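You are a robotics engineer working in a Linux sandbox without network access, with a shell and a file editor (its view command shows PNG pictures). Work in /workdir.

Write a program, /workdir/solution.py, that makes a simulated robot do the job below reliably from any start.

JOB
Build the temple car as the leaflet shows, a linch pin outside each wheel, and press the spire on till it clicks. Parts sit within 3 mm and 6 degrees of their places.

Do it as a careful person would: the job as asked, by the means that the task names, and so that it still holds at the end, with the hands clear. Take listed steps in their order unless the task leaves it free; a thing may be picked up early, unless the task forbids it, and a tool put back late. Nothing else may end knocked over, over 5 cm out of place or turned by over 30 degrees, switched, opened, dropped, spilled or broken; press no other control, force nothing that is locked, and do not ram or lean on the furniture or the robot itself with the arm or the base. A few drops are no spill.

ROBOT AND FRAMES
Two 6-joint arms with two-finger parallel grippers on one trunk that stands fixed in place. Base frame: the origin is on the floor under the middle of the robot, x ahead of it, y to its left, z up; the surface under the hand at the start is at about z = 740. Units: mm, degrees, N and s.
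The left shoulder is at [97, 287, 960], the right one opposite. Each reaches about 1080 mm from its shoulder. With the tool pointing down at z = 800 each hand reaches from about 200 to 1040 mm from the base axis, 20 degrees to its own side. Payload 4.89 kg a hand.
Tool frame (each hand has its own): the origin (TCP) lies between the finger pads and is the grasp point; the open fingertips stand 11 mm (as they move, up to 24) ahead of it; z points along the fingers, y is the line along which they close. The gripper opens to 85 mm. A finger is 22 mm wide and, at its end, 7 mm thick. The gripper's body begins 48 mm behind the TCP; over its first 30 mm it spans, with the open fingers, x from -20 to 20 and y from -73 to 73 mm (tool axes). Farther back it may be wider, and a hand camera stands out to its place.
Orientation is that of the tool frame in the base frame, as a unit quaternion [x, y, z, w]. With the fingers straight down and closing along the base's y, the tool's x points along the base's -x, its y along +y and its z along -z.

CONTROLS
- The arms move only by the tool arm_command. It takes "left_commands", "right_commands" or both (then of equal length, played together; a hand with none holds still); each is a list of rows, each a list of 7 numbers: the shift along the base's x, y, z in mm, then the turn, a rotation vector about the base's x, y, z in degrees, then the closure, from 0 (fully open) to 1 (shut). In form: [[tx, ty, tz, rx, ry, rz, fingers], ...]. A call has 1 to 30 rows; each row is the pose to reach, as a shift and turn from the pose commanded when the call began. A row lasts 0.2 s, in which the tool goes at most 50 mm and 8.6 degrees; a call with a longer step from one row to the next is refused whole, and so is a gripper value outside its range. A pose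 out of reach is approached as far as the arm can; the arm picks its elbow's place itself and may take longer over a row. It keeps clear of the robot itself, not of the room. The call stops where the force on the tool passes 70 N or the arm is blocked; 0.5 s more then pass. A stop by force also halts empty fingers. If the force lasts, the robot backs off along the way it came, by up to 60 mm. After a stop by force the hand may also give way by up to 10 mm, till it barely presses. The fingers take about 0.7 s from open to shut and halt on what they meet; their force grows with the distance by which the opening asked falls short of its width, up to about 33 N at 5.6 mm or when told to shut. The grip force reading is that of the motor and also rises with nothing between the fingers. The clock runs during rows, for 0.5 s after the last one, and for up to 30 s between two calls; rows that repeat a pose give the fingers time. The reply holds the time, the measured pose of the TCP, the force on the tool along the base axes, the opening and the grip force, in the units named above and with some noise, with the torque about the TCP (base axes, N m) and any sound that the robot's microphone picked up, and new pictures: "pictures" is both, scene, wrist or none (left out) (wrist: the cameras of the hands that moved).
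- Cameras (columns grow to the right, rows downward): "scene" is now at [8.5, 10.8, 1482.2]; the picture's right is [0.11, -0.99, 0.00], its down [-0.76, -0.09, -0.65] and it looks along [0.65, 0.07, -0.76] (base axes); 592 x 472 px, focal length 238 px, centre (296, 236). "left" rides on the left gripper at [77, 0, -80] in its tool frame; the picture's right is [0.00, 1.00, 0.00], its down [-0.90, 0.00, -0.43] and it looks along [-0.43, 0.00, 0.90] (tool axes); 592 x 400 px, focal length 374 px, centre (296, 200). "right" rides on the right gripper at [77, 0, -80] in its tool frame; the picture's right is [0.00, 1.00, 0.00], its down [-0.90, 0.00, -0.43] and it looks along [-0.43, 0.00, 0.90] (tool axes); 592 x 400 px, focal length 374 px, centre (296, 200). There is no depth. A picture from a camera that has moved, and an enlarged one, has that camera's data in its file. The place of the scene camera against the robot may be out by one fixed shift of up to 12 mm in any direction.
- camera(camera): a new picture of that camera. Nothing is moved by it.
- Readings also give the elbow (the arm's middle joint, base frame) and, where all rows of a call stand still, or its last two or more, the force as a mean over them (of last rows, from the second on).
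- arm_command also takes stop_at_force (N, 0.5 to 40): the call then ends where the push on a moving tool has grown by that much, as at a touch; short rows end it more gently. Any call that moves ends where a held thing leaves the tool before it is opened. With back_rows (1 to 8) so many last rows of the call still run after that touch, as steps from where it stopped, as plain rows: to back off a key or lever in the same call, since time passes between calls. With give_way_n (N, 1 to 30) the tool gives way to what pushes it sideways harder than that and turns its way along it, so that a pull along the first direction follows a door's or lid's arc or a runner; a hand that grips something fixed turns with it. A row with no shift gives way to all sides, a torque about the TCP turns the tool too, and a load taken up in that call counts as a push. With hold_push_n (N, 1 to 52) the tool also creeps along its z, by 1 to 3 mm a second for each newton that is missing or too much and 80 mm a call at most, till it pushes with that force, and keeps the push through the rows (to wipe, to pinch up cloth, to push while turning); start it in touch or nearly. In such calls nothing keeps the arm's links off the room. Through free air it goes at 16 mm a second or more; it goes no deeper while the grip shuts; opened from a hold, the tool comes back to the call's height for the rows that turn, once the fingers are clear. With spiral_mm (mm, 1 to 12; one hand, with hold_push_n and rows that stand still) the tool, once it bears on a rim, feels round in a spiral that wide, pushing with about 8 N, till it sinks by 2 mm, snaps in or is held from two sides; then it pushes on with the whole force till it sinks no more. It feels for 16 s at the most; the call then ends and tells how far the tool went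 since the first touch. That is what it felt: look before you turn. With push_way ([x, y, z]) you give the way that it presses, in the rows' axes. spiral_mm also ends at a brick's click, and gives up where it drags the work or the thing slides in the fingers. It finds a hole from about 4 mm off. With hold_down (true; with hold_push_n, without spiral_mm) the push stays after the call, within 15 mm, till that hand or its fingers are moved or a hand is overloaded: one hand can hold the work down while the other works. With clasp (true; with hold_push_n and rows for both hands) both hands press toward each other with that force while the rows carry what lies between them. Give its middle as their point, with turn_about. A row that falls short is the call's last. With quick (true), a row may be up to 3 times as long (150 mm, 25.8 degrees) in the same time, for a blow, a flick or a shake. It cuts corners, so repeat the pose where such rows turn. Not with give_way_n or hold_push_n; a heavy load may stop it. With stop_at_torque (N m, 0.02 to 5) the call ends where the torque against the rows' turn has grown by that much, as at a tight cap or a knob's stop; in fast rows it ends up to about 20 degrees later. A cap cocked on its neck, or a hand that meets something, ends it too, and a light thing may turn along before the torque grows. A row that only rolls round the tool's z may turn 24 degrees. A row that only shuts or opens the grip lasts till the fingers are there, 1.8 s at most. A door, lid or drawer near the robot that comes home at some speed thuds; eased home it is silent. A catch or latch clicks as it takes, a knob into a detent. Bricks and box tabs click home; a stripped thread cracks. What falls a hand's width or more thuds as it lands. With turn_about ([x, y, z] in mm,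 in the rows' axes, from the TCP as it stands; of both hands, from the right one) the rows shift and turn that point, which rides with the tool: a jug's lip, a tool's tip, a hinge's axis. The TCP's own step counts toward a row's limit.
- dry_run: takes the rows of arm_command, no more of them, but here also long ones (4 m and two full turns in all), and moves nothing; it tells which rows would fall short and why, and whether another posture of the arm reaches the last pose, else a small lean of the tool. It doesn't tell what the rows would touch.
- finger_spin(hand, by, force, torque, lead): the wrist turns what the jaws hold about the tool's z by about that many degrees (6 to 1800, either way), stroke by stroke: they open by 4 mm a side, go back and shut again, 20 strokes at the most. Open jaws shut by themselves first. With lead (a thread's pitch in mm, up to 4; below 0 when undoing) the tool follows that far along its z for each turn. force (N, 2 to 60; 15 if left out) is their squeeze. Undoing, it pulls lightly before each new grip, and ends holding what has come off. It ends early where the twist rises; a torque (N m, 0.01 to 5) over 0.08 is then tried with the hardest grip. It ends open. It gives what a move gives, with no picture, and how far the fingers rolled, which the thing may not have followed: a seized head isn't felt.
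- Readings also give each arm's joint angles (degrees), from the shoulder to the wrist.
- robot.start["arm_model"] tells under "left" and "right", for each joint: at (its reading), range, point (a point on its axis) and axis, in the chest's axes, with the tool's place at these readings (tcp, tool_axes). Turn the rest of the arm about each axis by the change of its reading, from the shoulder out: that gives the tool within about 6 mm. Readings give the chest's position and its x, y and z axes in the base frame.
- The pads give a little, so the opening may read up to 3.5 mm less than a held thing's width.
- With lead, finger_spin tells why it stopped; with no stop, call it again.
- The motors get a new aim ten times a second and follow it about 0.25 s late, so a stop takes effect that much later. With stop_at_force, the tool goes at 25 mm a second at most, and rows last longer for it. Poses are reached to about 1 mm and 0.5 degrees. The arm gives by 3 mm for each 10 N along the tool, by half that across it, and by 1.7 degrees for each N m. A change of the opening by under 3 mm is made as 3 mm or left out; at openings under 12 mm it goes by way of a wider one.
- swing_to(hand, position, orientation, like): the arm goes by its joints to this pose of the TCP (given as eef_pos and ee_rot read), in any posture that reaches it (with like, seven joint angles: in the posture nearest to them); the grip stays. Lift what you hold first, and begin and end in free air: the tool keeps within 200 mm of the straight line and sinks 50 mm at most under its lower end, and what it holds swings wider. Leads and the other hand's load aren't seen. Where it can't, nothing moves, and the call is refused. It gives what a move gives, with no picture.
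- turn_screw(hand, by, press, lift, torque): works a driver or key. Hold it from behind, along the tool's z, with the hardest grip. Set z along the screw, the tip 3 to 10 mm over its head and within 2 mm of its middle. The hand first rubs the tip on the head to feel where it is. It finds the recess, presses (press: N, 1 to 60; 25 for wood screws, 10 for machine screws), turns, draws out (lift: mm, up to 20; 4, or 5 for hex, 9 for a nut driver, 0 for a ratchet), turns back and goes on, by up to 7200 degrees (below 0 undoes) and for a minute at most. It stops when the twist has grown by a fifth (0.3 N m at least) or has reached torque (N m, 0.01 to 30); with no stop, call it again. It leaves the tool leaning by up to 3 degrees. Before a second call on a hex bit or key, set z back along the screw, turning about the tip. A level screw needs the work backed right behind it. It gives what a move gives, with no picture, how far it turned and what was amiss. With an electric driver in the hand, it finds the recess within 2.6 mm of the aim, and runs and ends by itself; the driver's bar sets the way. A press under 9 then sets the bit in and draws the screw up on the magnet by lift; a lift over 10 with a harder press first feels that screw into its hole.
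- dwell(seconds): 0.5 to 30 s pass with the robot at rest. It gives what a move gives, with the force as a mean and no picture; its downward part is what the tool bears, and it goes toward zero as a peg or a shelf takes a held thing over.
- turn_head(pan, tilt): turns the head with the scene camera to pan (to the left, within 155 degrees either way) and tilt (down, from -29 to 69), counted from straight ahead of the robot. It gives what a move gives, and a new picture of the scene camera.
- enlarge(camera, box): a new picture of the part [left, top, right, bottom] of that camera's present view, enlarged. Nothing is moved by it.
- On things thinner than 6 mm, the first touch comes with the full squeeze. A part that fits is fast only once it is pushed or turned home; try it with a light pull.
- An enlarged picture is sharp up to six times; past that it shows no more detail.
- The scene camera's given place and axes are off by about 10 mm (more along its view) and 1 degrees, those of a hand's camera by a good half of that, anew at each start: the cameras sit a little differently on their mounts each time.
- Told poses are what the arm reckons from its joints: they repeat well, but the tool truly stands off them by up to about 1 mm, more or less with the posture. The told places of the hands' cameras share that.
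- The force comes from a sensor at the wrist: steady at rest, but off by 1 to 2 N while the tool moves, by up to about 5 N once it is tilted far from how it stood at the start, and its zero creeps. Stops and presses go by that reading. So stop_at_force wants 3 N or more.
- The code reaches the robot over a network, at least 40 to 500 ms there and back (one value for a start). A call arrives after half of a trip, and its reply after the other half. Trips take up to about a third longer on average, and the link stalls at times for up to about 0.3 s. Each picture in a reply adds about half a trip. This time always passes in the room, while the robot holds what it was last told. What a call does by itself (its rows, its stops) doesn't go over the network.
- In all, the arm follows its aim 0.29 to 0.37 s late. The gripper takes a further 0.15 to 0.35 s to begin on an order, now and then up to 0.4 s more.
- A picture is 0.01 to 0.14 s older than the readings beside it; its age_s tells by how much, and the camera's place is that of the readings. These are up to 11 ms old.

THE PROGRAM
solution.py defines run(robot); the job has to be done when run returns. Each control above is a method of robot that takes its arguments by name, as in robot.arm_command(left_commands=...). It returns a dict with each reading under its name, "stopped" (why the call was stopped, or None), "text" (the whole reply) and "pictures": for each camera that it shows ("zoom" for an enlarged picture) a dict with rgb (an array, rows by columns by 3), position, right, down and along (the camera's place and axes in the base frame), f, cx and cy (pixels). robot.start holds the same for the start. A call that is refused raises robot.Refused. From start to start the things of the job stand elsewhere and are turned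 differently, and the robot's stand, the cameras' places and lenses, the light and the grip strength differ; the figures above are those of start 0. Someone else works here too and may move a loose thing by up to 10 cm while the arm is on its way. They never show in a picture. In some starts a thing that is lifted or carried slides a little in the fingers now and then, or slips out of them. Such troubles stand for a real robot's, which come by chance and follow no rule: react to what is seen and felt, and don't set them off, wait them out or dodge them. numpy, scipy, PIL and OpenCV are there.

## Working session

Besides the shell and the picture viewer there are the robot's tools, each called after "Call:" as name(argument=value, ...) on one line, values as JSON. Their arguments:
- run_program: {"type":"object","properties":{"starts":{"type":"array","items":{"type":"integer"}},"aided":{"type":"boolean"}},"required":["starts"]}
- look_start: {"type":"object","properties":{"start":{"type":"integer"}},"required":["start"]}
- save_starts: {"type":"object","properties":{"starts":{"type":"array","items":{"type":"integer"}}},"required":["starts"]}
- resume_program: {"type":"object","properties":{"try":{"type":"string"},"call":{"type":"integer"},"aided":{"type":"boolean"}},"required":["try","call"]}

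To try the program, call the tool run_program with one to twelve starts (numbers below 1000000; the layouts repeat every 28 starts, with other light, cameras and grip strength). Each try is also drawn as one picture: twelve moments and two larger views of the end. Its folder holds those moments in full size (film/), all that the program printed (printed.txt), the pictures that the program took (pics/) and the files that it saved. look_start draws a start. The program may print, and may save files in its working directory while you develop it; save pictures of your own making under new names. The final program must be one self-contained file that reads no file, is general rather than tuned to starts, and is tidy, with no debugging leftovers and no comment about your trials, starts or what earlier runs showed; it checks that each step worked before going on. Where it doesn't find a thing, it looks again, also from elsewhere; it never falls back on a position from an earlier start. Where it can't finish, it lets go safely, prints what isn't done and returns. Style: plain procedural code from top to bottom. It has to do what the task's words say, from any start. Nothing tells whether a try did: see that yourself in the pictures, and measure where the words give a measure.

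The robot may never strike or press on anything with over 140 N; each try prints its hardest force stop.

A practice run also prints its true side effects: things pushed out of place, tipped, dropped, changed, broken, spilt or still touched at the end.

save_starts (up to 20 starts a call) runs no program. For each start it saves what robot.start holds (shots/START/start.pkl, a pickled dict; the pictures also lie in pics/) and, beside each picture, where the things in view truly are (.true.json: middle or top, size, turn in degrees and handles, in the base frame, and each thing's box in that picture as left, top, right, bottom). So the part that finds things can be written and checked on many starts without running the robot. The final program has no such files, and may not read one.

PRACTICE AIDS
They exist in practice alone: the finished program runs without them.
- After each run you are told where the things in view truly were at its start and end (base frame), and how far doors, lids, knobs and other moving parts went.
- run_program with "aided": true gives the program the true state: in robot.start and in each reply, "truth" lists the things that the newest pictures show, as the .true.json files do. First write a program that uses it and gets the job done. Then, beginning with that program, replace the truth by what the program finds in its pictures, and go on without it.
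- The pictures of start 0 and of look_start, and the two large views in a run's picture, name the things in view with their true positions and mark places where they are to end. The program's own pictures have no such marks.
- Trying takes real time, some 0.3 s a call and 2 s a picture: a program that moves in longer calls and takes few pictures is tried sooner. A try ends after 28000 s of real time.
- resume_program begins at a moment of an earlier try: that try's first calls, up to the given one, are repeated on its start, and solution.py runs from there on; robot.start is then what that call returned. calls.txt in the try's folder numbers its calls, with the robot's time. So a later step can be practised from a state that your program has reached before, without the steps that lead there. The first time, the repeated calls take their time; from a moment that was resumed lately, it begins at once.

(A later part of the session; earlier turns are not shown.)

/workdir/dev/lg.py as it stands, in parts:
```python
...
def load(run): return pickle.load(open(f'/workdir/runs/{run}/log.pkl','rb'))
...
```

View /workdir/runs/039_start204/film.png

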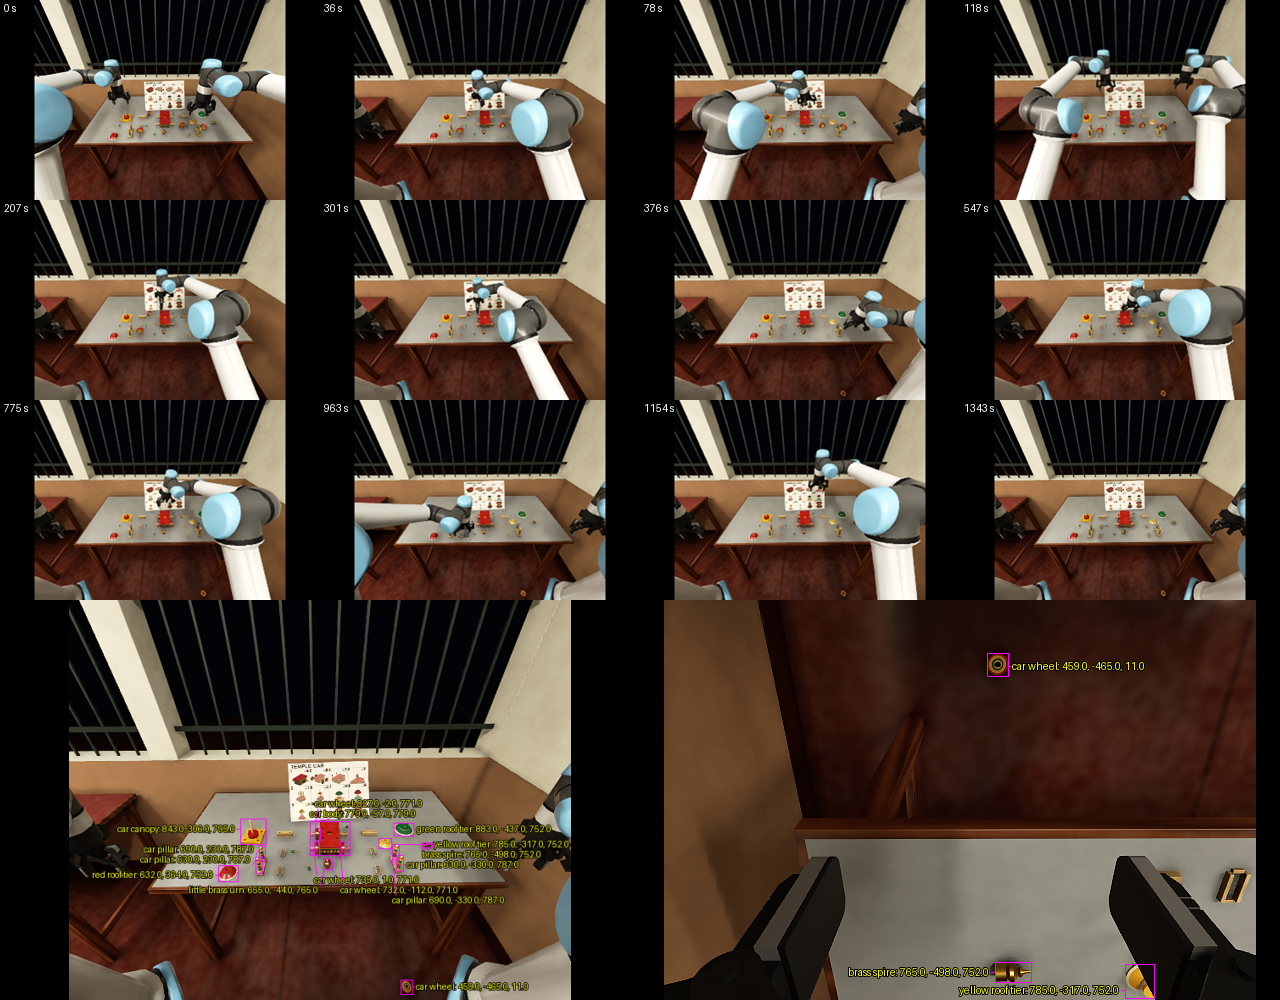

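```bash
cd /workdir; cmp solution.py tmp/solution_038.py && echo same; wc -l solution.py; ls runs | tail -30; cat dev/ends.py
```

```text
same
2892 solution.py
037_start72
037_start73
037_start74
037_start75
037_start76
037_start77
038_start100
038_start101
038_start102
038_start103
038_start78
038_start79
038_start80
038_start81
038_start82
038_start83
038_start98
038_start99
039_start196
039_start197
039_start198
039_start199
039_start200
039_start201
039_start202
039_start203
039_start204
039_start205
039_start206
039_start207
import sys,glob,cv2,numpy as np
rows=[]
for run in sys.argv[1:]:
    p=sorted(glob.glob(f'/workdir/runs/{run}/pics/*.png'))[-3:]
    ims=[cv2.resize(cv2.imread(q),(500,338)) for q in p]
    cv2.putText(ims[0],run,(5,20),0,0.7,(0,255,255),2)
    rows.append(np.hstack(ims))
cv2.imwrite('/workdir/tmp/v.png',np.vstack(rows))
```

```bash
cd /workdir; cat runs/039_start204/printed.txt | tail -40; sed -n 100,125p runs/039_start204/calls.txt
```

```text
Setback: stopped in row 15 (right hand): the held thing left the tool; the commanded pose is now the measured one
Setback: no wheel is to be seen on the table
Setback: no wheel is to be seen on the table
Setback: no wheel is to be seen on the table
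Setback: no wheel is to be seen on the table
Setback: no wheel is to be seen on the table
Setback: no wheel is to be seen on the table
Setback: no wheel is to be seen on the table
Setback: no wheel is to be seen on the table
Not done: wheel not mounted; pin not mounted; pin not mounted; pin not mounted; pin not mounted; urn not mounted; pillar not mounted; pillar not mounted; pillar not mounted; pillar not mounted; canopy not mounted; green tier not mounted; red tier not mounted; yellow tier not mounted; spire not mounted; spire not clicked
100 290.6 s arm_command
101 291.0 s enlarge
102 294.1 s arm_command
103 296.8 s arm_command
104 298.5 s arm_command
105 301.3 s arm_command
106 301.6 s camera
107 305.8 s arm_command
108 306.2 s camera
109 312.4 s arm_command
110 315.2 s arm_command
111 317.6 s arm_command
112 318.1 s enlarge
113 323.7 s arm_command
114 327.1 s arm_command
115 327.5 s camera
116 331.8 s arm_command
117 332.2 s camera
118 335.7 s arm_command
119 336.1 s camera
120 342.5 s arm_command
121 342.9 s enlarge
122 348.9 s arm_command
123 351.2 s arm_command
124 351.7 s enlarge
125 356.1 s arm_command
```

```bash
cd /workdir; python3 dev/ends.py 039_start196 039_start197 039_start198 039_start199; cp tmp/v.png tmp/v1.png; python3 dev/ends.py 039_start200 039_start201 039_start202 039_start203; cp tmp/v.png tmp/v2.png; python3 dev/ends.py 039_start205 039_start206 039_start207; cp tmp/v.png tmp/v3.png; ls runs/039_start204 runs/039_start204/pics | head -80
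```

```text
runs/039_start204:
calls.txt
film
film.png
pics
printed.txt
solution.py

runs/039_start204/pics:
000_left.json
000_left.png
000_right.json
000_right.png
000_scene.json
000_scene.png
004_scene.json
004_scene.png
007_right.json
007_right.png
010_right.json
010_right.png
012_right.json
012_right.png
015_right.json
015_right.png
017_right.json
017_right.png
020_right.json
020_right.png
022_right.json
022_right.png
034_left.json
034_left.png
037_left.json
037_left.png
039_left.json
039_left.png
042_left.json
042_left.png
044_left.json
044_left.png
047_left.json
047_left.png
049_left.json
049_left.png
059_left.json
059_left.png
059_right.json
059_right.png
061_left.json
061_left.png
061_right.json
061_right.png
062_left.json
062_left.png
062_right.json
062_right.png
064_left.json
064_left.png
064_right.json
064_right.png
068_right.json
068_right.png
073_zoom.json
073_zoom.png
076_zoom.json
076_zoom.png
082_right.json
082_right.png
084_right.json
084_right.png
089_zoom.json
089_zoom.png
092_right.json
092_right.png
094_zoom.json
094_zoom.png
100_right.json
100_right.png
102_right.json
```

View /workdir/tmp/v1.png

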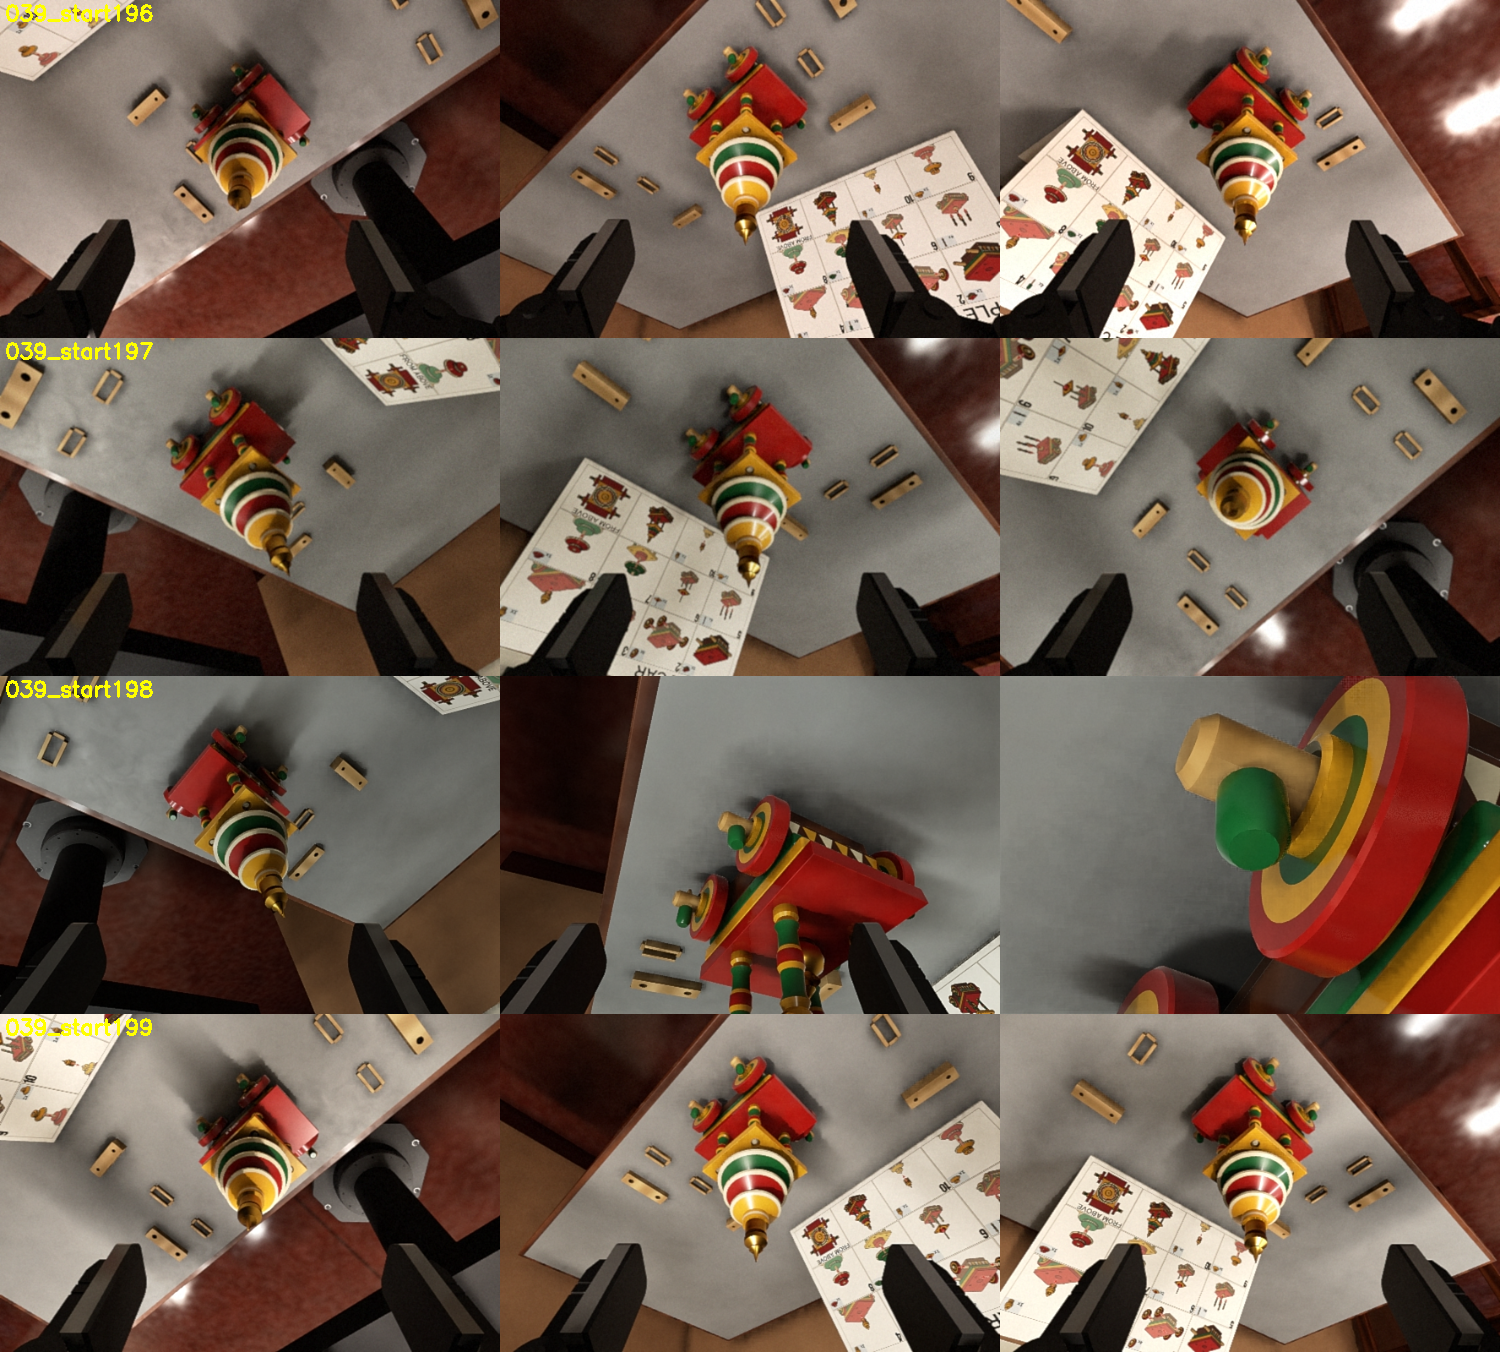

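View /workdir/tmp/v2.png

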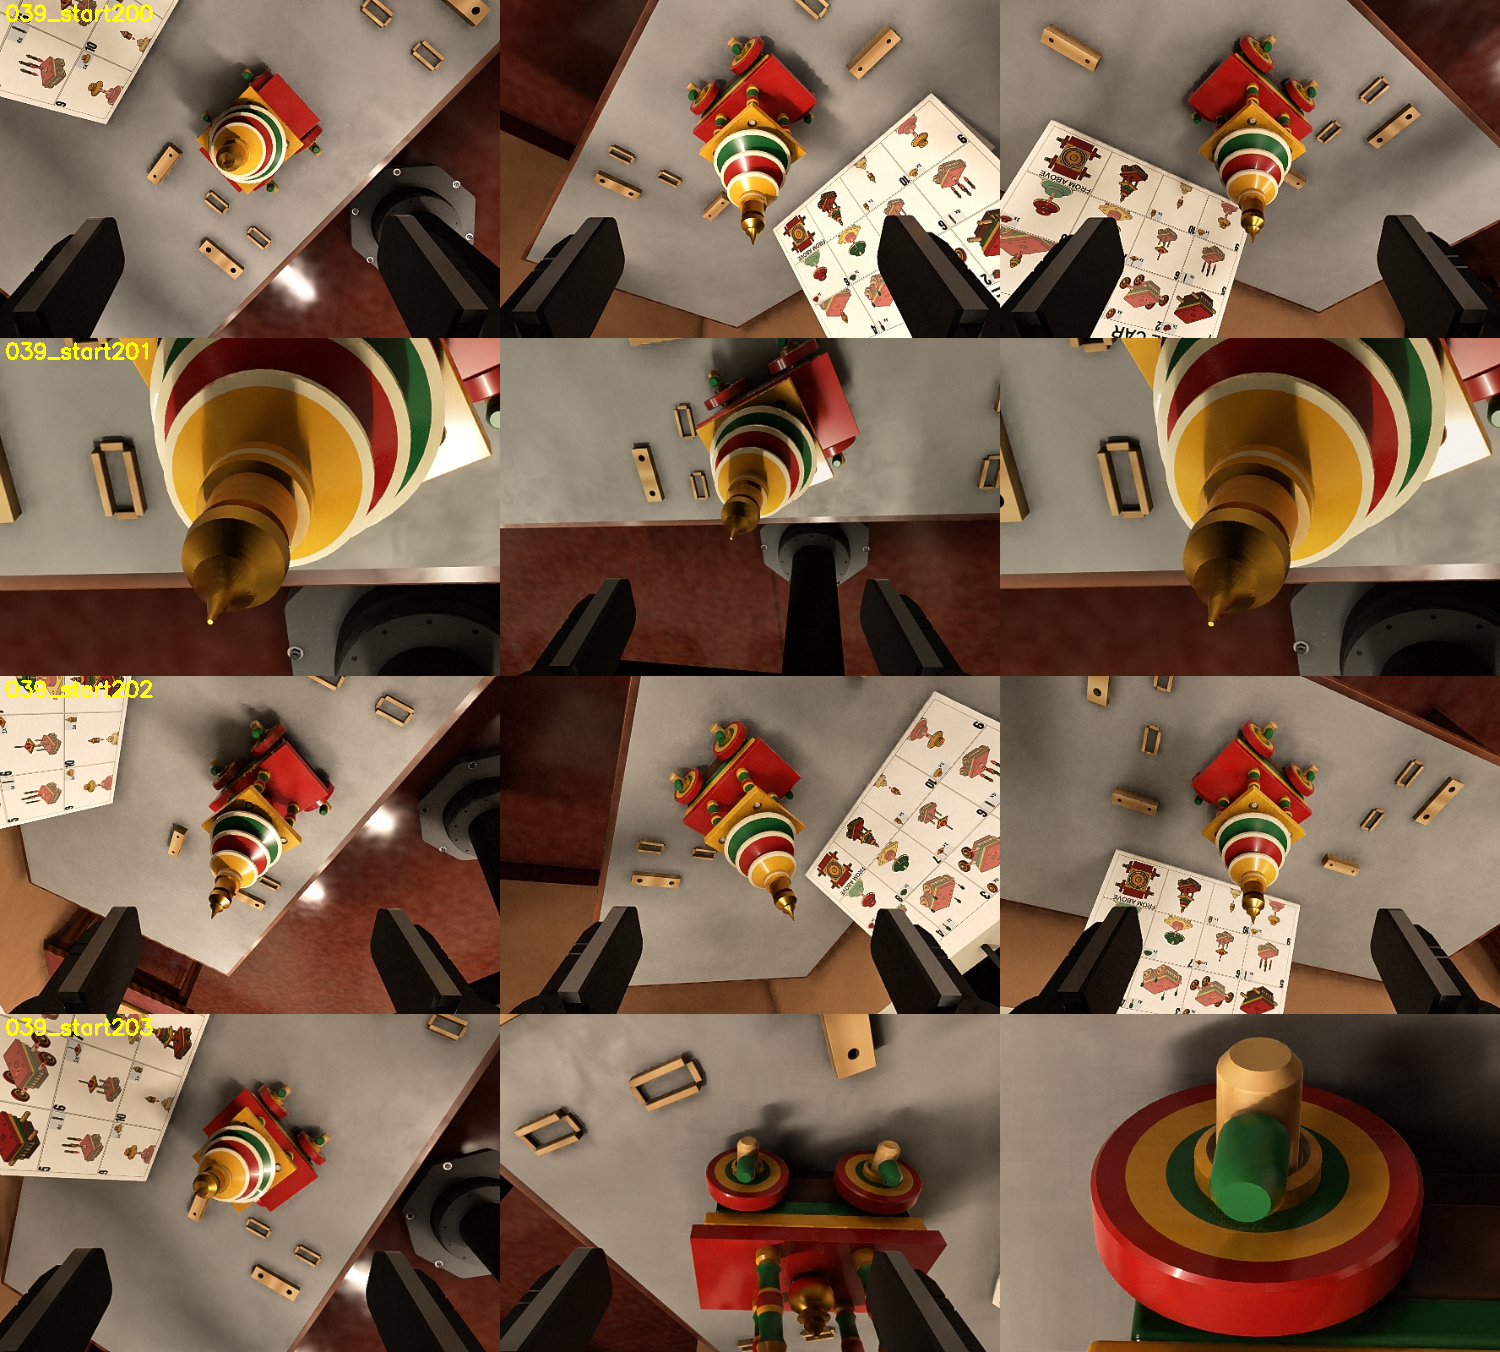

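View /workdir/tmp/v3.png

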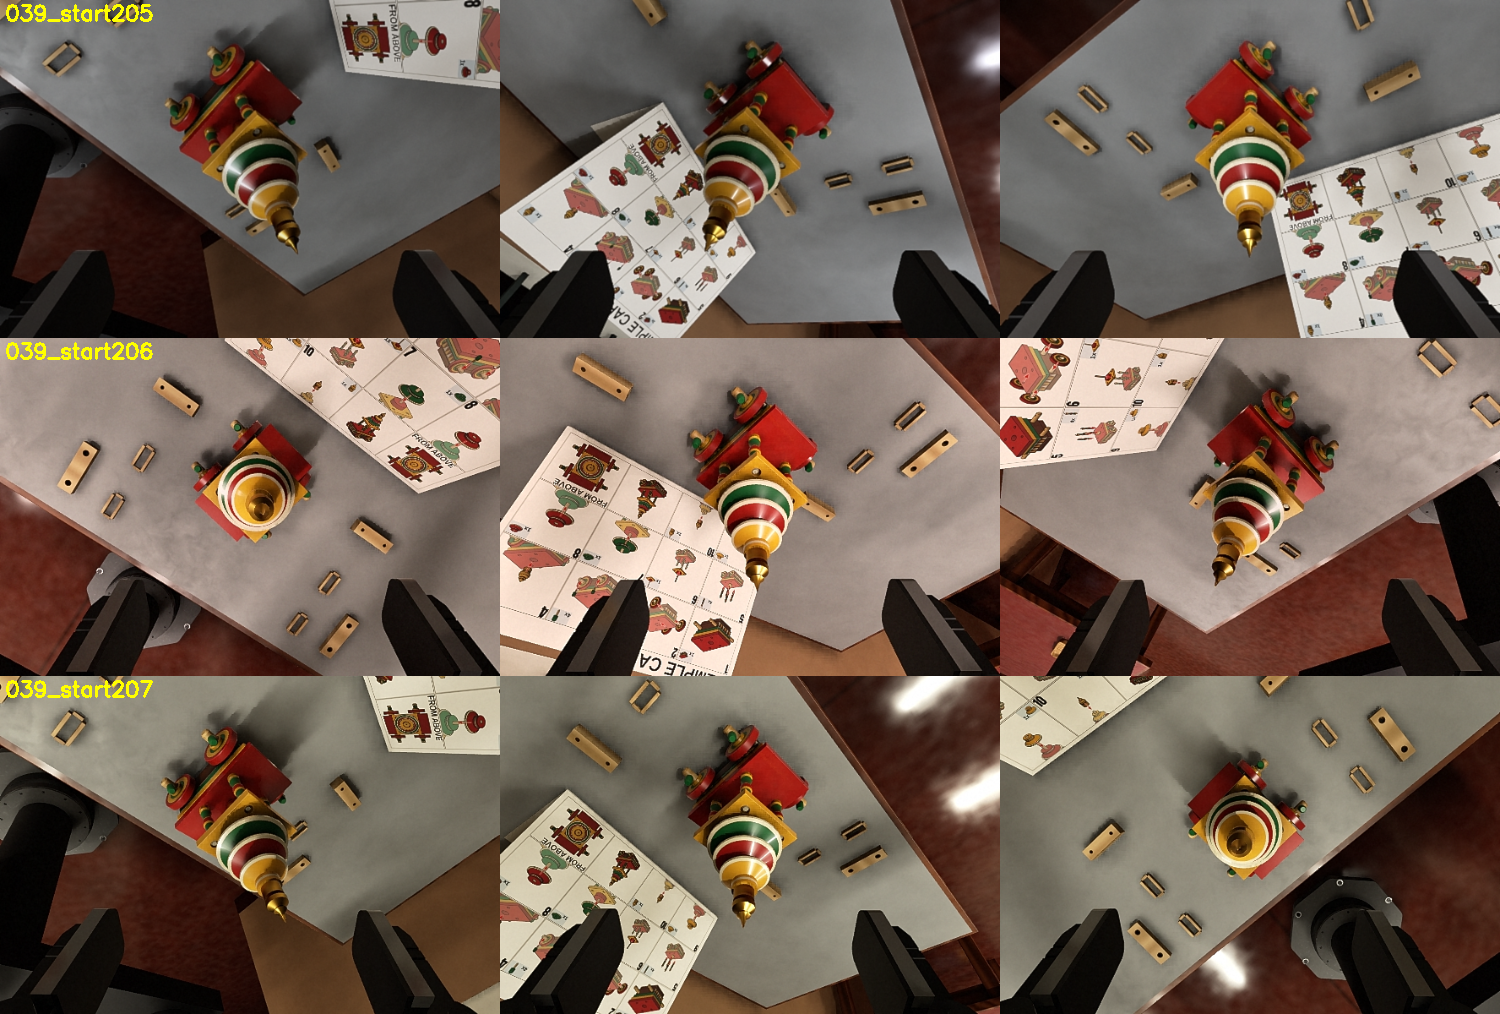

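```bash
cd /workdir/runs/039_start204; ls pics | sed -n 76,140p | grep png; python3 - <<'E'
import json,glob
for p in sorted(glob.glob('pics/1[2-5]*.json')):
    d=json.load(open(p)); print(p,{k:d[k] for k in d if k in('position','along','down')})
E
ls film
```

```text
109_right.png
112_zoom.png
117_right.png
120_right.png
124_zoom.png
127_right.png
129_zoom.png
135_right.png
137_right.png
142_zoom.png
145_right.png
147_right.png
150_right.png
152_zoom.png
155_zoom.png
158_zoom.png
161_zoom.png
165_zoom.png
167_zoom.png
171_zoom.png
174_zoom.png
176_zoom.png
178_left.png
178_right.png
180_left.png
180_right.png
181_left.png
181_right.png
182_left.png
182_right.png
186_zoom.png
189_zoom.png
191_zoom.png
pics/120_right.json {'position': [753.0, -500.1, 946.4], 'down': [-0.9029, 0.0045, 0.4297], 'along': [-0.4297, 0.006, -0.9029]}
pics/124_zoom.json {'position': [753.5, -500.2, 901.7], 'down': [-0.903, 0.0047, 0.4297], 'along': [-0.4297, 0.0059, -0.903]}
pics/127_right.json {'position': [780.8, -10.5, 1023.2], 'down': [-0.0296, -0.9023, 0.43], 'along': [-0.016, -0.4297, -0.9028]}
pics/129_zoom.json {'position': [830.8, 137.1, 865.7], 'down': [-0.0299, -0.9022, 0.4302], 'along': [-0.0162, -0.4299, -0.9027]}
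pics/135_right.json {'position': [829.0, 82.8, 940.3], 'down': [-0.0215, -0.9026, 0.4299], 'along': [-0.0124, -0.4298, -0.9029]}
pics/137_right.json {'position': [890.9, 107.2, 963.6], 'down': [-0.4921, -0.8515, 0.1807], 'along': [-0.0888, -0.1573, -0.9836]}
pics/142_zoom.json {'position': [901.5, 128.9, 921.1], 'down': [-0.4846, -0.8558, 0.1812], 'along': [-0.0881, -0.1583, -0.9835]}
pics/145_right.json {'position': [831.5, -24.1, 1072.9], 'down': [-0.8146, -0.515, 0.2667], 'along': [-0.2276, -0.1389, -0.9638]}
pics/147_right.json {'position': [766.3, -346.4, 1050.3], 'down': [-0.8147, -0.5144, 0.2676], 'along': [-0.2251, -0.1445, -0.9636]}
pics/150_right.json {'position': [789.0, -331.6, 1177.5], 'down': [-0.8148, -0.5145, 0.2674], 'along': [-0.2252, -0.1442, -0.9635]}
pics/152_zoom.json {'position': [671.4, -249.9, 963.4], 'down': [-0.5492, -0.5221, 0.6525], 'along': [-0.4759, -0.4464, -0.7578]}
pics/155_zoom.json {'position': [442.9, -464.9, 963.2], 'down': [0.5518, 0.5214, 0.6508], 'along': [0.4741, 0.4458, -0.7593]}
pics/158_zoom.json {'position': [665.4, -470.9, 964.0], 'down': [-0.5232, 0.5545, 0.6472], 'along': [-0.4459, 0.4691, -0.7624]}
00_0s.png
01_36s.png
02_78s.png
03_118s.png
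04_207s.png
05_301s.png
06_376s.png
07_547s.png
08_775s.png
09_963s.png
10_1154s.png
11_1343s.png
```

```bash
cd /workdir/dev; cat src/50_motion.py
```

```text
# ---------------------------------------------------------------- moving

S = Bag()


class Trouble(Exception):
    """A step did not go as planned."""


def note(reply):
    """Records a reply's readings and sounds; once something has fallen, the car is due to be inspected again."""
    S.readings.update(reply)
    heard = str(reply.get('heard', ''))
    S.clicked = 'pop' not in heard and (S.clicked or 'snap' in heard or 'click' in heard)
    if 'thud' in heard:
        S.falls += 1
        S.inspected.clear()
    return reply


def tool(hand):
    return pose(Rotation.from_quat(S.readings[hand + '_ee_rot']).as_matrix(), S.readings[hand + '_eef_pos'])


def width_of(hand):
    return S.readings[hand + '_grip_width']


def force_on(hand):
    return np.array(S.readings[hand + '_ft_force'], float)


def between(A, B, share):
    T = rotation(share * rotation_vector(B @ inverse(A))) @ A
    T[:3, 3] = A[:3, 3] + share * (B[:3, 3] - A[:3, 3])
    return T


def distance(A, B):
    return float(np.linalg.norm(A[:3, 3] - B[:3, 3]))


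def turned(A, B):
    return float(np.degrees(np.linalg.norm(rotation_vector(B @ inverse(A)))))


def straight(A, B, step=44):
    count = int(np.ceil(max(distance(A, B) / step, turned(A, B) / min(7.5, step), 1e-6)))
    return [between(A, B, (k + 1) / count) for k in range(count)]


def by_joints(hand, A, B, step=44):
    """A straight way for the TCP, on which the wrist turns the way round that its joints allow."""
    a, b = solve_arm(hand, A), solve_arm(hand, B)
    if a is None or b is None:
        return straight(A, B, step)

    def at(share):
        return pose(tool_axes(hand, a.joints + share * (b.joints - a.joints)),
                    A[:3, 3] + share * (B[:3, 3] - A[:3, 3]))

    rate = 8 * max(turned(at(k / 8), at((k + 1) / 8)) for k in range(8))
    count = int(np.ceil(max(distance(A, B), rate * 5.9, 1e-6) / step))
    return [at((k + 1) / count) for k in range(count)]


def command_row(hand, T):
    """The row of arm_command that takes a hand from its present aim to a pose."""
    move, twist = T[:3, 3] - S.aim[hand][:3, 3], np.degrees(rotation_vector(T @ inverse(S.aim[hand])))
    return [*map(float, move), *map(float, twist), max(0.0, 1 - S.opening[hand] / FULL_OPENING)]


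def play(ways, pause=2, **options):
    """Plays a list of tool poses for each given hand, in as many calls as that takes."""
    length = max(len(way) for way in ways.values()) + pause
    ways = {hand: way + way[-1:] * (length - len(way)) for hand, way in ways.items()}
    done = 0
    while done < length:
        end = done + 1
        while end < min(length, done + 30) and all(turned(S.aim[h], way[end]) < 160 for h, way in ways.items()):
            end += 1
        commands = {hand + '_commands': [command_row(hand, T) for T in way[done:end]] for hand, way in ways.items()}
        reply = note(S.robot.arm_command(**commands, **options))
        for hand, way in ways.items():
            trust = 1.0 if reply['stopped'] or distance(way[end - 1], tool(hand)) > 4 else 0.4 * (end == length)
            S.aim[hand] = between(way[end - 1], tool(hand), trust)
        for hand in HANDS:
            if S.held[hand]:
                S.held[hand].T = tool(hand) @ S.held[hand].hold
        if reply['stopped']:
            break
        done = end
    return reply


def follow(ways, pause=2):
    """Plays ways through free air, where nothing should stop the hands."""
    stopped = play(ways, pause)['stopped']
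    if stopped:
        raise Trouble(stopped)


def glide(hand, T, step=20, pause=2):
    follow({hand: straight(S.aim[hand], T, step)}, pause)


def feel(hand, stops, force, step=5):
    """Goes straight from stop to stop unless it meets something. Tells whether it did."""
    way = [T for A, B in zip([S.aim[hand]] + stops, stops) for T in straight(A, B, step)]
    return bool(play({hand: way}, 1, stop_at_force=force)['stopped'])


def set_fingers(hand, opening):
    S.opening[hand] = float(np.clip(opening, 0, FULL_OPENING))
    play({hand: [S.aim[hand]]}, 1)


def surroundings(hand, without=()):
    """Points on all that this hand has to keep clear of."""
    things = [t for t in S.things if t is not S.held[hand] and t not in without]
    return np.r_[cloud(things), hand_cloud(other(hand), tool(other(hand)), width_of(other(hand)))]


def load_blocks(hold, shape):
    """The room that a held thing takes, in tool axes, as slices across the fingers."""
    points = apply(hold, shape.skin)
    cuts = np.linspace(points[:, 1].min(), points[:, 1].max(), 8)
    slices = [points[(points[:, 1] > a - 1.3) & (points[:, 1] < b + 1.3)] for a, b in zip(cuts[:-1], cuts[1:])]
    return np.array([[*p.min(0), *p.max(0), DARK] for p in slices if len(p)])


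def room(hand, T, blocks, points):
    """How far the hand, with these blocks, and its arm stay from the points and the table."""
    return min(block_gap(blocks, apply(inverse(T), points)), arm_gap(hand, T, points) + 10,
               apply(T, block_corners(blocks))[:, 2].min() - S.table.z + 4)


def blocks_of(hand):
    held = S.held[hand]
    if held:
        return np.r_[hand_blocks(width_of(hand)), load_blocks(held.hold, held.shape)]
    return hand_blocks(*sorted((width_of(hand), S.opening[hand])))


def raised(hand, T, z):
    """The pose straight above T at this height, or as high as the arm reaches."""
    poses = (shift(0, 0, rise) @ T for rise in np.arange(z - T[2, 3], 0, -10))
    return next((P for P in poses if reaches(hand, P, -2)), T)


def route(hand, goal):
    """The lowest clear way to a pose: straight, or up, across and down. It is slow where room is short."""
    start, blocks, points = S.aim[hand], blocks_of(hand), thinned(surroundings(hand), 5)
    ends = []
    for T in (start, goal):
        gaps = [room(hand, shift(0, 0, up) @ T, blocks, points) for up in (0, 10, 20, 40)]
        gap = min(gaps) if min(gaps) > 1.2 else gaps[0]
        ends.append((T, min(0.6 * gap, gap - 1)))

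    def leg(A, B):
        way, owed, before = [], 0, A
        for T in by_joints(hand, A, B, 10.9):
            gap = room(hand, T, blocks, points) if reaches(hand, T, -4) else -100
            if gap < min(24, *(least + np.hypot(*(T - end)[:2, 3]) / 3 for end, least in ends)):
                return None
            care = 1 if gap > 25 else 2 if gap > 10 else 4
            owed += care
            if owed > 4:
                way.append(before)
                owed = care
            before = T
        return way + [B]

    way = leg(start, goal)
    if way:
        return way
    heights = np.arange(min(start[2, 3], goal[2, 3]) + 25, S.table.z + 480, 25)
    offsets, cautions = ((0, 0), (70, 0), (0, 70), (140, 70)), (True, False) if S.held[hand] else (False,)
    for over_table, (back, ahead), z, pull in product(cautions, offsets, heights, (0, 60, 140)):
        first, last = start @ shift(0, 0, -back), goal @ shift(0, 0, -ahead)
        A, B = (raised(hand, T, z) for T in (first, last))
        C, D = (raised(hand, shift(pull * unit((shoulder(hand) - T[:3, 3]) * (1, 1, 0))) @ T, z) for T in (A, B))
        if over_table and pull and not on_table(np.array([C[:3, 3], D[:3, 3]]), 30).all():
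            continue
        stops, way = [start, first, A, C, D, B, last, goal], []
        for P, Q in zip(stops[:-1], stops[1:]):
            steps = leg(P, Q) if distance(P, Q) + turned(P, Q) > 0.5 else []
            if steps is None:
                break
            way += steps + steps[-1:]
        else:
            return way[:-1]
    raise Trouble('no clear way for the %s hand' % hand)


def rest_pose(hand):
    return shift(430, side(hand) * 560, S.table.z + 270) @ downward(180)


def travel(hand, goal, opening=None, alone=True):
    """Takes a hand through free air to a pose; the other one first gets out of the way."""
    if alone and distance(S.aim[other(hand)], rest_pose(other(hand))) > 10:
        travel(other(hand), rest_pose(other(hand)), alone=False)
    if opening is not None:
        S.opening[hand] = float(min(opening, FULL_OPENING))
    follow({hand: route(hand, goal)})
```

```bash
cd /workdir/runs/039_start204; python3 - <<'E'
import cv2,numpy as np
ims=[cv2.resize(cv2.imread('pics/'+n),(592,400)) for n in ['137_right.png','142_zoom.png','145_right.png','147_right.png','150_right.png']]+[cv2.resize(cv2.imread('film/05_301s.png'),(592,400))]
cv2.imwrite('/workdir/tmp/v.png',np.vstack([np.hstack(ims[:3]),np.hstack(ims[3:])]))
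E
```

```text
(no output)
```

View /workdir/tmp/v.png

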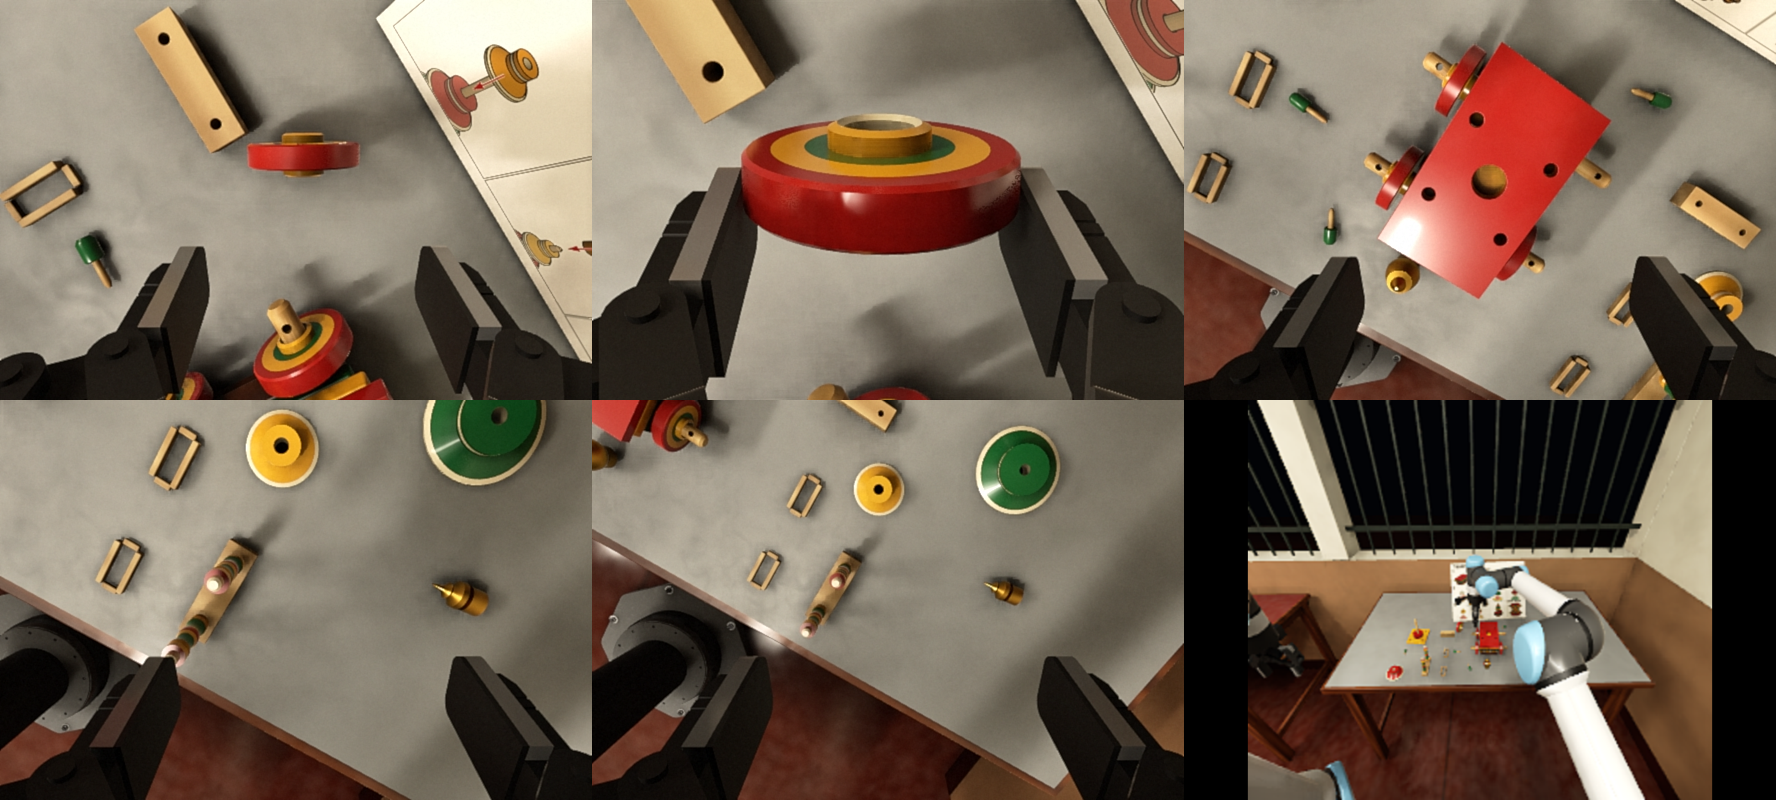

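```bash
cd /workdir; grep -nE "open\(|imwrite|imread|pickle|truth|np\.save|np\.load|TODO|debug|trial|start [0-9]|print\(" solution.py; echo ---; head -30 solution.py; echo ---; python3 -m py_compile solution.py && echo compiles; for r in runs/038_* runs/039_*; do cmp -s $r/solution.py solution.py || echo "differs $r"; done; for r in runs/038_* runs/039_*; do echo "== $r"; sort $r/printed.txt | uniq -c | cut -c1-170; done
```

```text
558:    trial = Bag(shape=thing.shape, T=thing.T.copy(), share=0.0, count=0, certainty=np.zeros((6, 6)))
561:        seen = [(view, visible_edges(view, trial, others)) for view in views]
564:            trial.share, trial.count = 0.0, 0
567:            matches = [match_edges(view, edges, trial.T, reach) for view, edges in seen]
570:                pivot = apply(trial.T, thing.shape.centre)
571:                terms = [edge_terms(v, e, trial.T, m[0], pivot) for (v, e), m in zip(seen, matches)]
574:                away = np.r_[pivot - home, rotation_vector(trial.T @ inverse(thing.T))]
575:                trial.certainty = J.T @ (J * w[:, None])
576:                d = -np.linalg.solve(trial.certainty + prior, J.T @ (w * error) + prior @ away)
577:                trial.T = shift(d[:3]) @ about(pivot, rotation(d[3:])) @ trial.T
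579:        trial.share, trial.count = float(np.mean((weight > 0.3) & (np.abs(error) < 0.5 + grain))), len(error)
580:    return trial
1307:    trials = []
1314:            scores = [sum(evidence(view, trial, others, view.mask)[0] for view in views) for trial in row]
1315:            trials.append((max(scores), row[np.argmax(scores)].T))
1316:    return [T for _, T in sorted(trials, key=lambda trial: -trial[0])[:6]]
1323:        trial = new_thing(name, T)
1324:        others = neighbours(trial, 120)
1325:        found = fit(trial, views, stiffness([5, 5, 5], [12, 12, 12]), others, (5, 2.5, 1.2, 0.8))
1327:        trial.T, trial.share = found.T, found.share
1328:        agreed = for_it.sum() > 0.45 * shown.sum() and (for_it > 0.08 * shape_area(trial.shape)).sum() > 1
1329:        if agreed and trial.share > (best.share if best else 0.42) and cloud([trial])[:, 2].min() > S.table.z - 2:
1330:            best = trial
2581:    trials = [(out, guided) for out in (0, *np.arange(standing_out(slot, thing), 3, -6), *np.arange(6, slot.stroke, 6))]
2583:    for out, (prior, stages) in trials + [(slot.stroke - less, askew) for less in (0, 9)]:
2852:            print('While standing clear:', trouble)
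2869:    print('Not done: ' + '; '.join(missing) if missing else 'The temple car is built and its spire has clicked.')
2883:            print('Setback:', trouble)
---
"""Builds the toy temple car of the leaflet: wheels, linch pins, urn, pillars, canopy, roof tiers, spire."""

from functools import lru_cache
from itertools import product
from types import SimpleNamespace

import cv2
import numpy as np
from scipy import ndimage
from scipy.optimize import least_squares
from scipy.spatial import cKDTree
from scipy.spatial.transform import Rotation

X, Y, Z = np.eye(3)
RED, GREEN, GOLD, WOOD, CREAM, DARK, PLAIN, HOLE = range(8)


class Bag(SimpleNamespace):
    """A record that equals only itself."""
    __eq__ = object.__eq__
    __ne__ = object.__ne__
    __hash__ = object.__hash__


# ---------------------------------------------------------------- poses

def unit(v):
    v = np.asarray(v, float)
    return v / np.linalg.norm(v)

---
compiles
== runs/038_start100
      1 Setback: stopped in row 14 (left hand): the held thing left the tool; the commanded pose is now the measured one
      1 The temple car is built and its spire has clicked.
== runs/038_start101
      1 The temple car is built and its spire has clicked.
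== runs/038_start102
      1 Setback: stopped in row 4 (right hand): the held thing left the tool; the commanded pose is now the measured one
      1 Setback: stopped in row 5 (left hand): the held thing left the tool; the commanded pose is now the measured one
      1 The temple car is built and its spire has clicked.
== runs/038_start103
      1 Setback: the fingers shut to 44 mm on the green tier
      1 The temple car is built and its spire has clicked.
== runs/038_start78
      1 The temple car is built and its spire has clicked.
== runs/038_start79
      1 Setback: stopped in row 14 (right hand): the held thing left the tool; the commanded pose is now the measured one
      1 Setback: stopped in row 5 (right hand): the held thing left the tool; the commanded pose is now the measured one
      1 The temple car is built and its spire has clicked.
== runs/038_start80
      1 The temple car is built and its spire has clicked.
== runs/038_start81
      1 Setback: stopped in row 10 (left hand): the held thing left the tool; the commanded pose is now the measured one
      1 Setback: stopped in row 5 (left hand): the held thing left the tool; the commanded pose is now the measured one
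      1 The temple car is built and its spire has clicked.
== runs/038_start82
      1 Setback: stopped in row 15 (right hand): the held thing left the tool; the commanded pose is now the measured one
      1 Setback: stopped in row 5 (left hand): the held thing left the tool; the commanded pose is now the measured one
      1 Setback: stopped in row 7 (right hand): the held thing left the tool; the commanded pose is now the measured one
      1 Setback: the fingers shut to 32 mm on the red tier
      1 The temple car is built and its spire has clicked.
== runs/038_start83
      1 The temple car is built and its spire has clicked.
== runs/038_start98
      1 The temple car is built and its spire has clicked.
== runs/038_start99
      1 Setback: stopped in row 7 (left hand): the held thing left the tool; the commanded pose is now the measured one
      1 The temple car is built and its spire has clicked.
== runs/039_start196
      1 The temple car is built and its spire has clicked.
== runs/039_start197
      1 Setback: stopped in row 7 (left hand): the held thing left the tool; the commanded pose is now the measured one
      1 Setback: stopped in row 7 (right hand): the held thing left the tool; the commanded pose is now the measured one
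      1 The temple car is built and its spire has clicked.
== runs/039_start198
      1 Setback: stopped in row 4 (right hand): the held thing left the tool; the commanded pose is now the measured one
      1 Setback: stopped in row 5 (left hand): the held thing left the tool; the commanded pose is now the measured one
      1 Setback: the fingers shut to 0 mm on the pin
      1 The temple car is built and its spire has clicked.
== runs/039_start199
      1 Setback: stopped in row 13 (right hand): the held thing left the tool; the commanded pose is now the measured one
      1 Setback: stopped in row 7 (left hand): the held thing left the tool; the commanded pose is now the measured one
      1 Setback: the fingers shut to 0 mm on the pin
      1 Setback: the wheel does not go into its place
      1 The temple car is built and its spire has clicked.
== runs/039_start200
      1 Setback: stopped in row 4 (left hand): the held thing left the tool; the commanded pose is now the measured one
      1 Setback: stopped in row 9 (left hand): the held thing left the tool; the commanded pose is now the measured one
      1 Setback: the fingers shut to 32 mm on the red tier
      1 The temple car is built and its spire has clicked.
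== runs/039_start201
      1 The temple car is built and its spire has clicked.
== runs/039_start202
      1 Setback: stopped in row 5 (right hand): the held thing left the tool; the commanded pose is now the measured one
      1 The temple car is built and its spire has clicked.
== runs/039_start203
      1 The temple car is built and its spire has clicked.
== runs/039_start204
      1 Not done: wheel not mounted; pin not mounted; pin not mounted; pin not mounted; pin not mounted; urn not mounted; pillar not mounted; pillar not mounted; pillar n
      8 Setback: no wheel is to be seen on the table
      1 Setback: stopped in row 15 (right hand): the held thing left the tool; the commanded pose is now the measured one
== runs/039_start205
      1 Setback: the fingers shut to 0 mm on the canopy
      1 The temple car is built and its spire has clicked.
== runs/039_start206
      1 The temple car is built and its spire has clicked.
== runs/039_start207
      1 Setback: stopped in row 23 (left hand): the held thing left the tool; the commanded pose is now the measured one
      1 The temple car is built and its spire has clicked.
```

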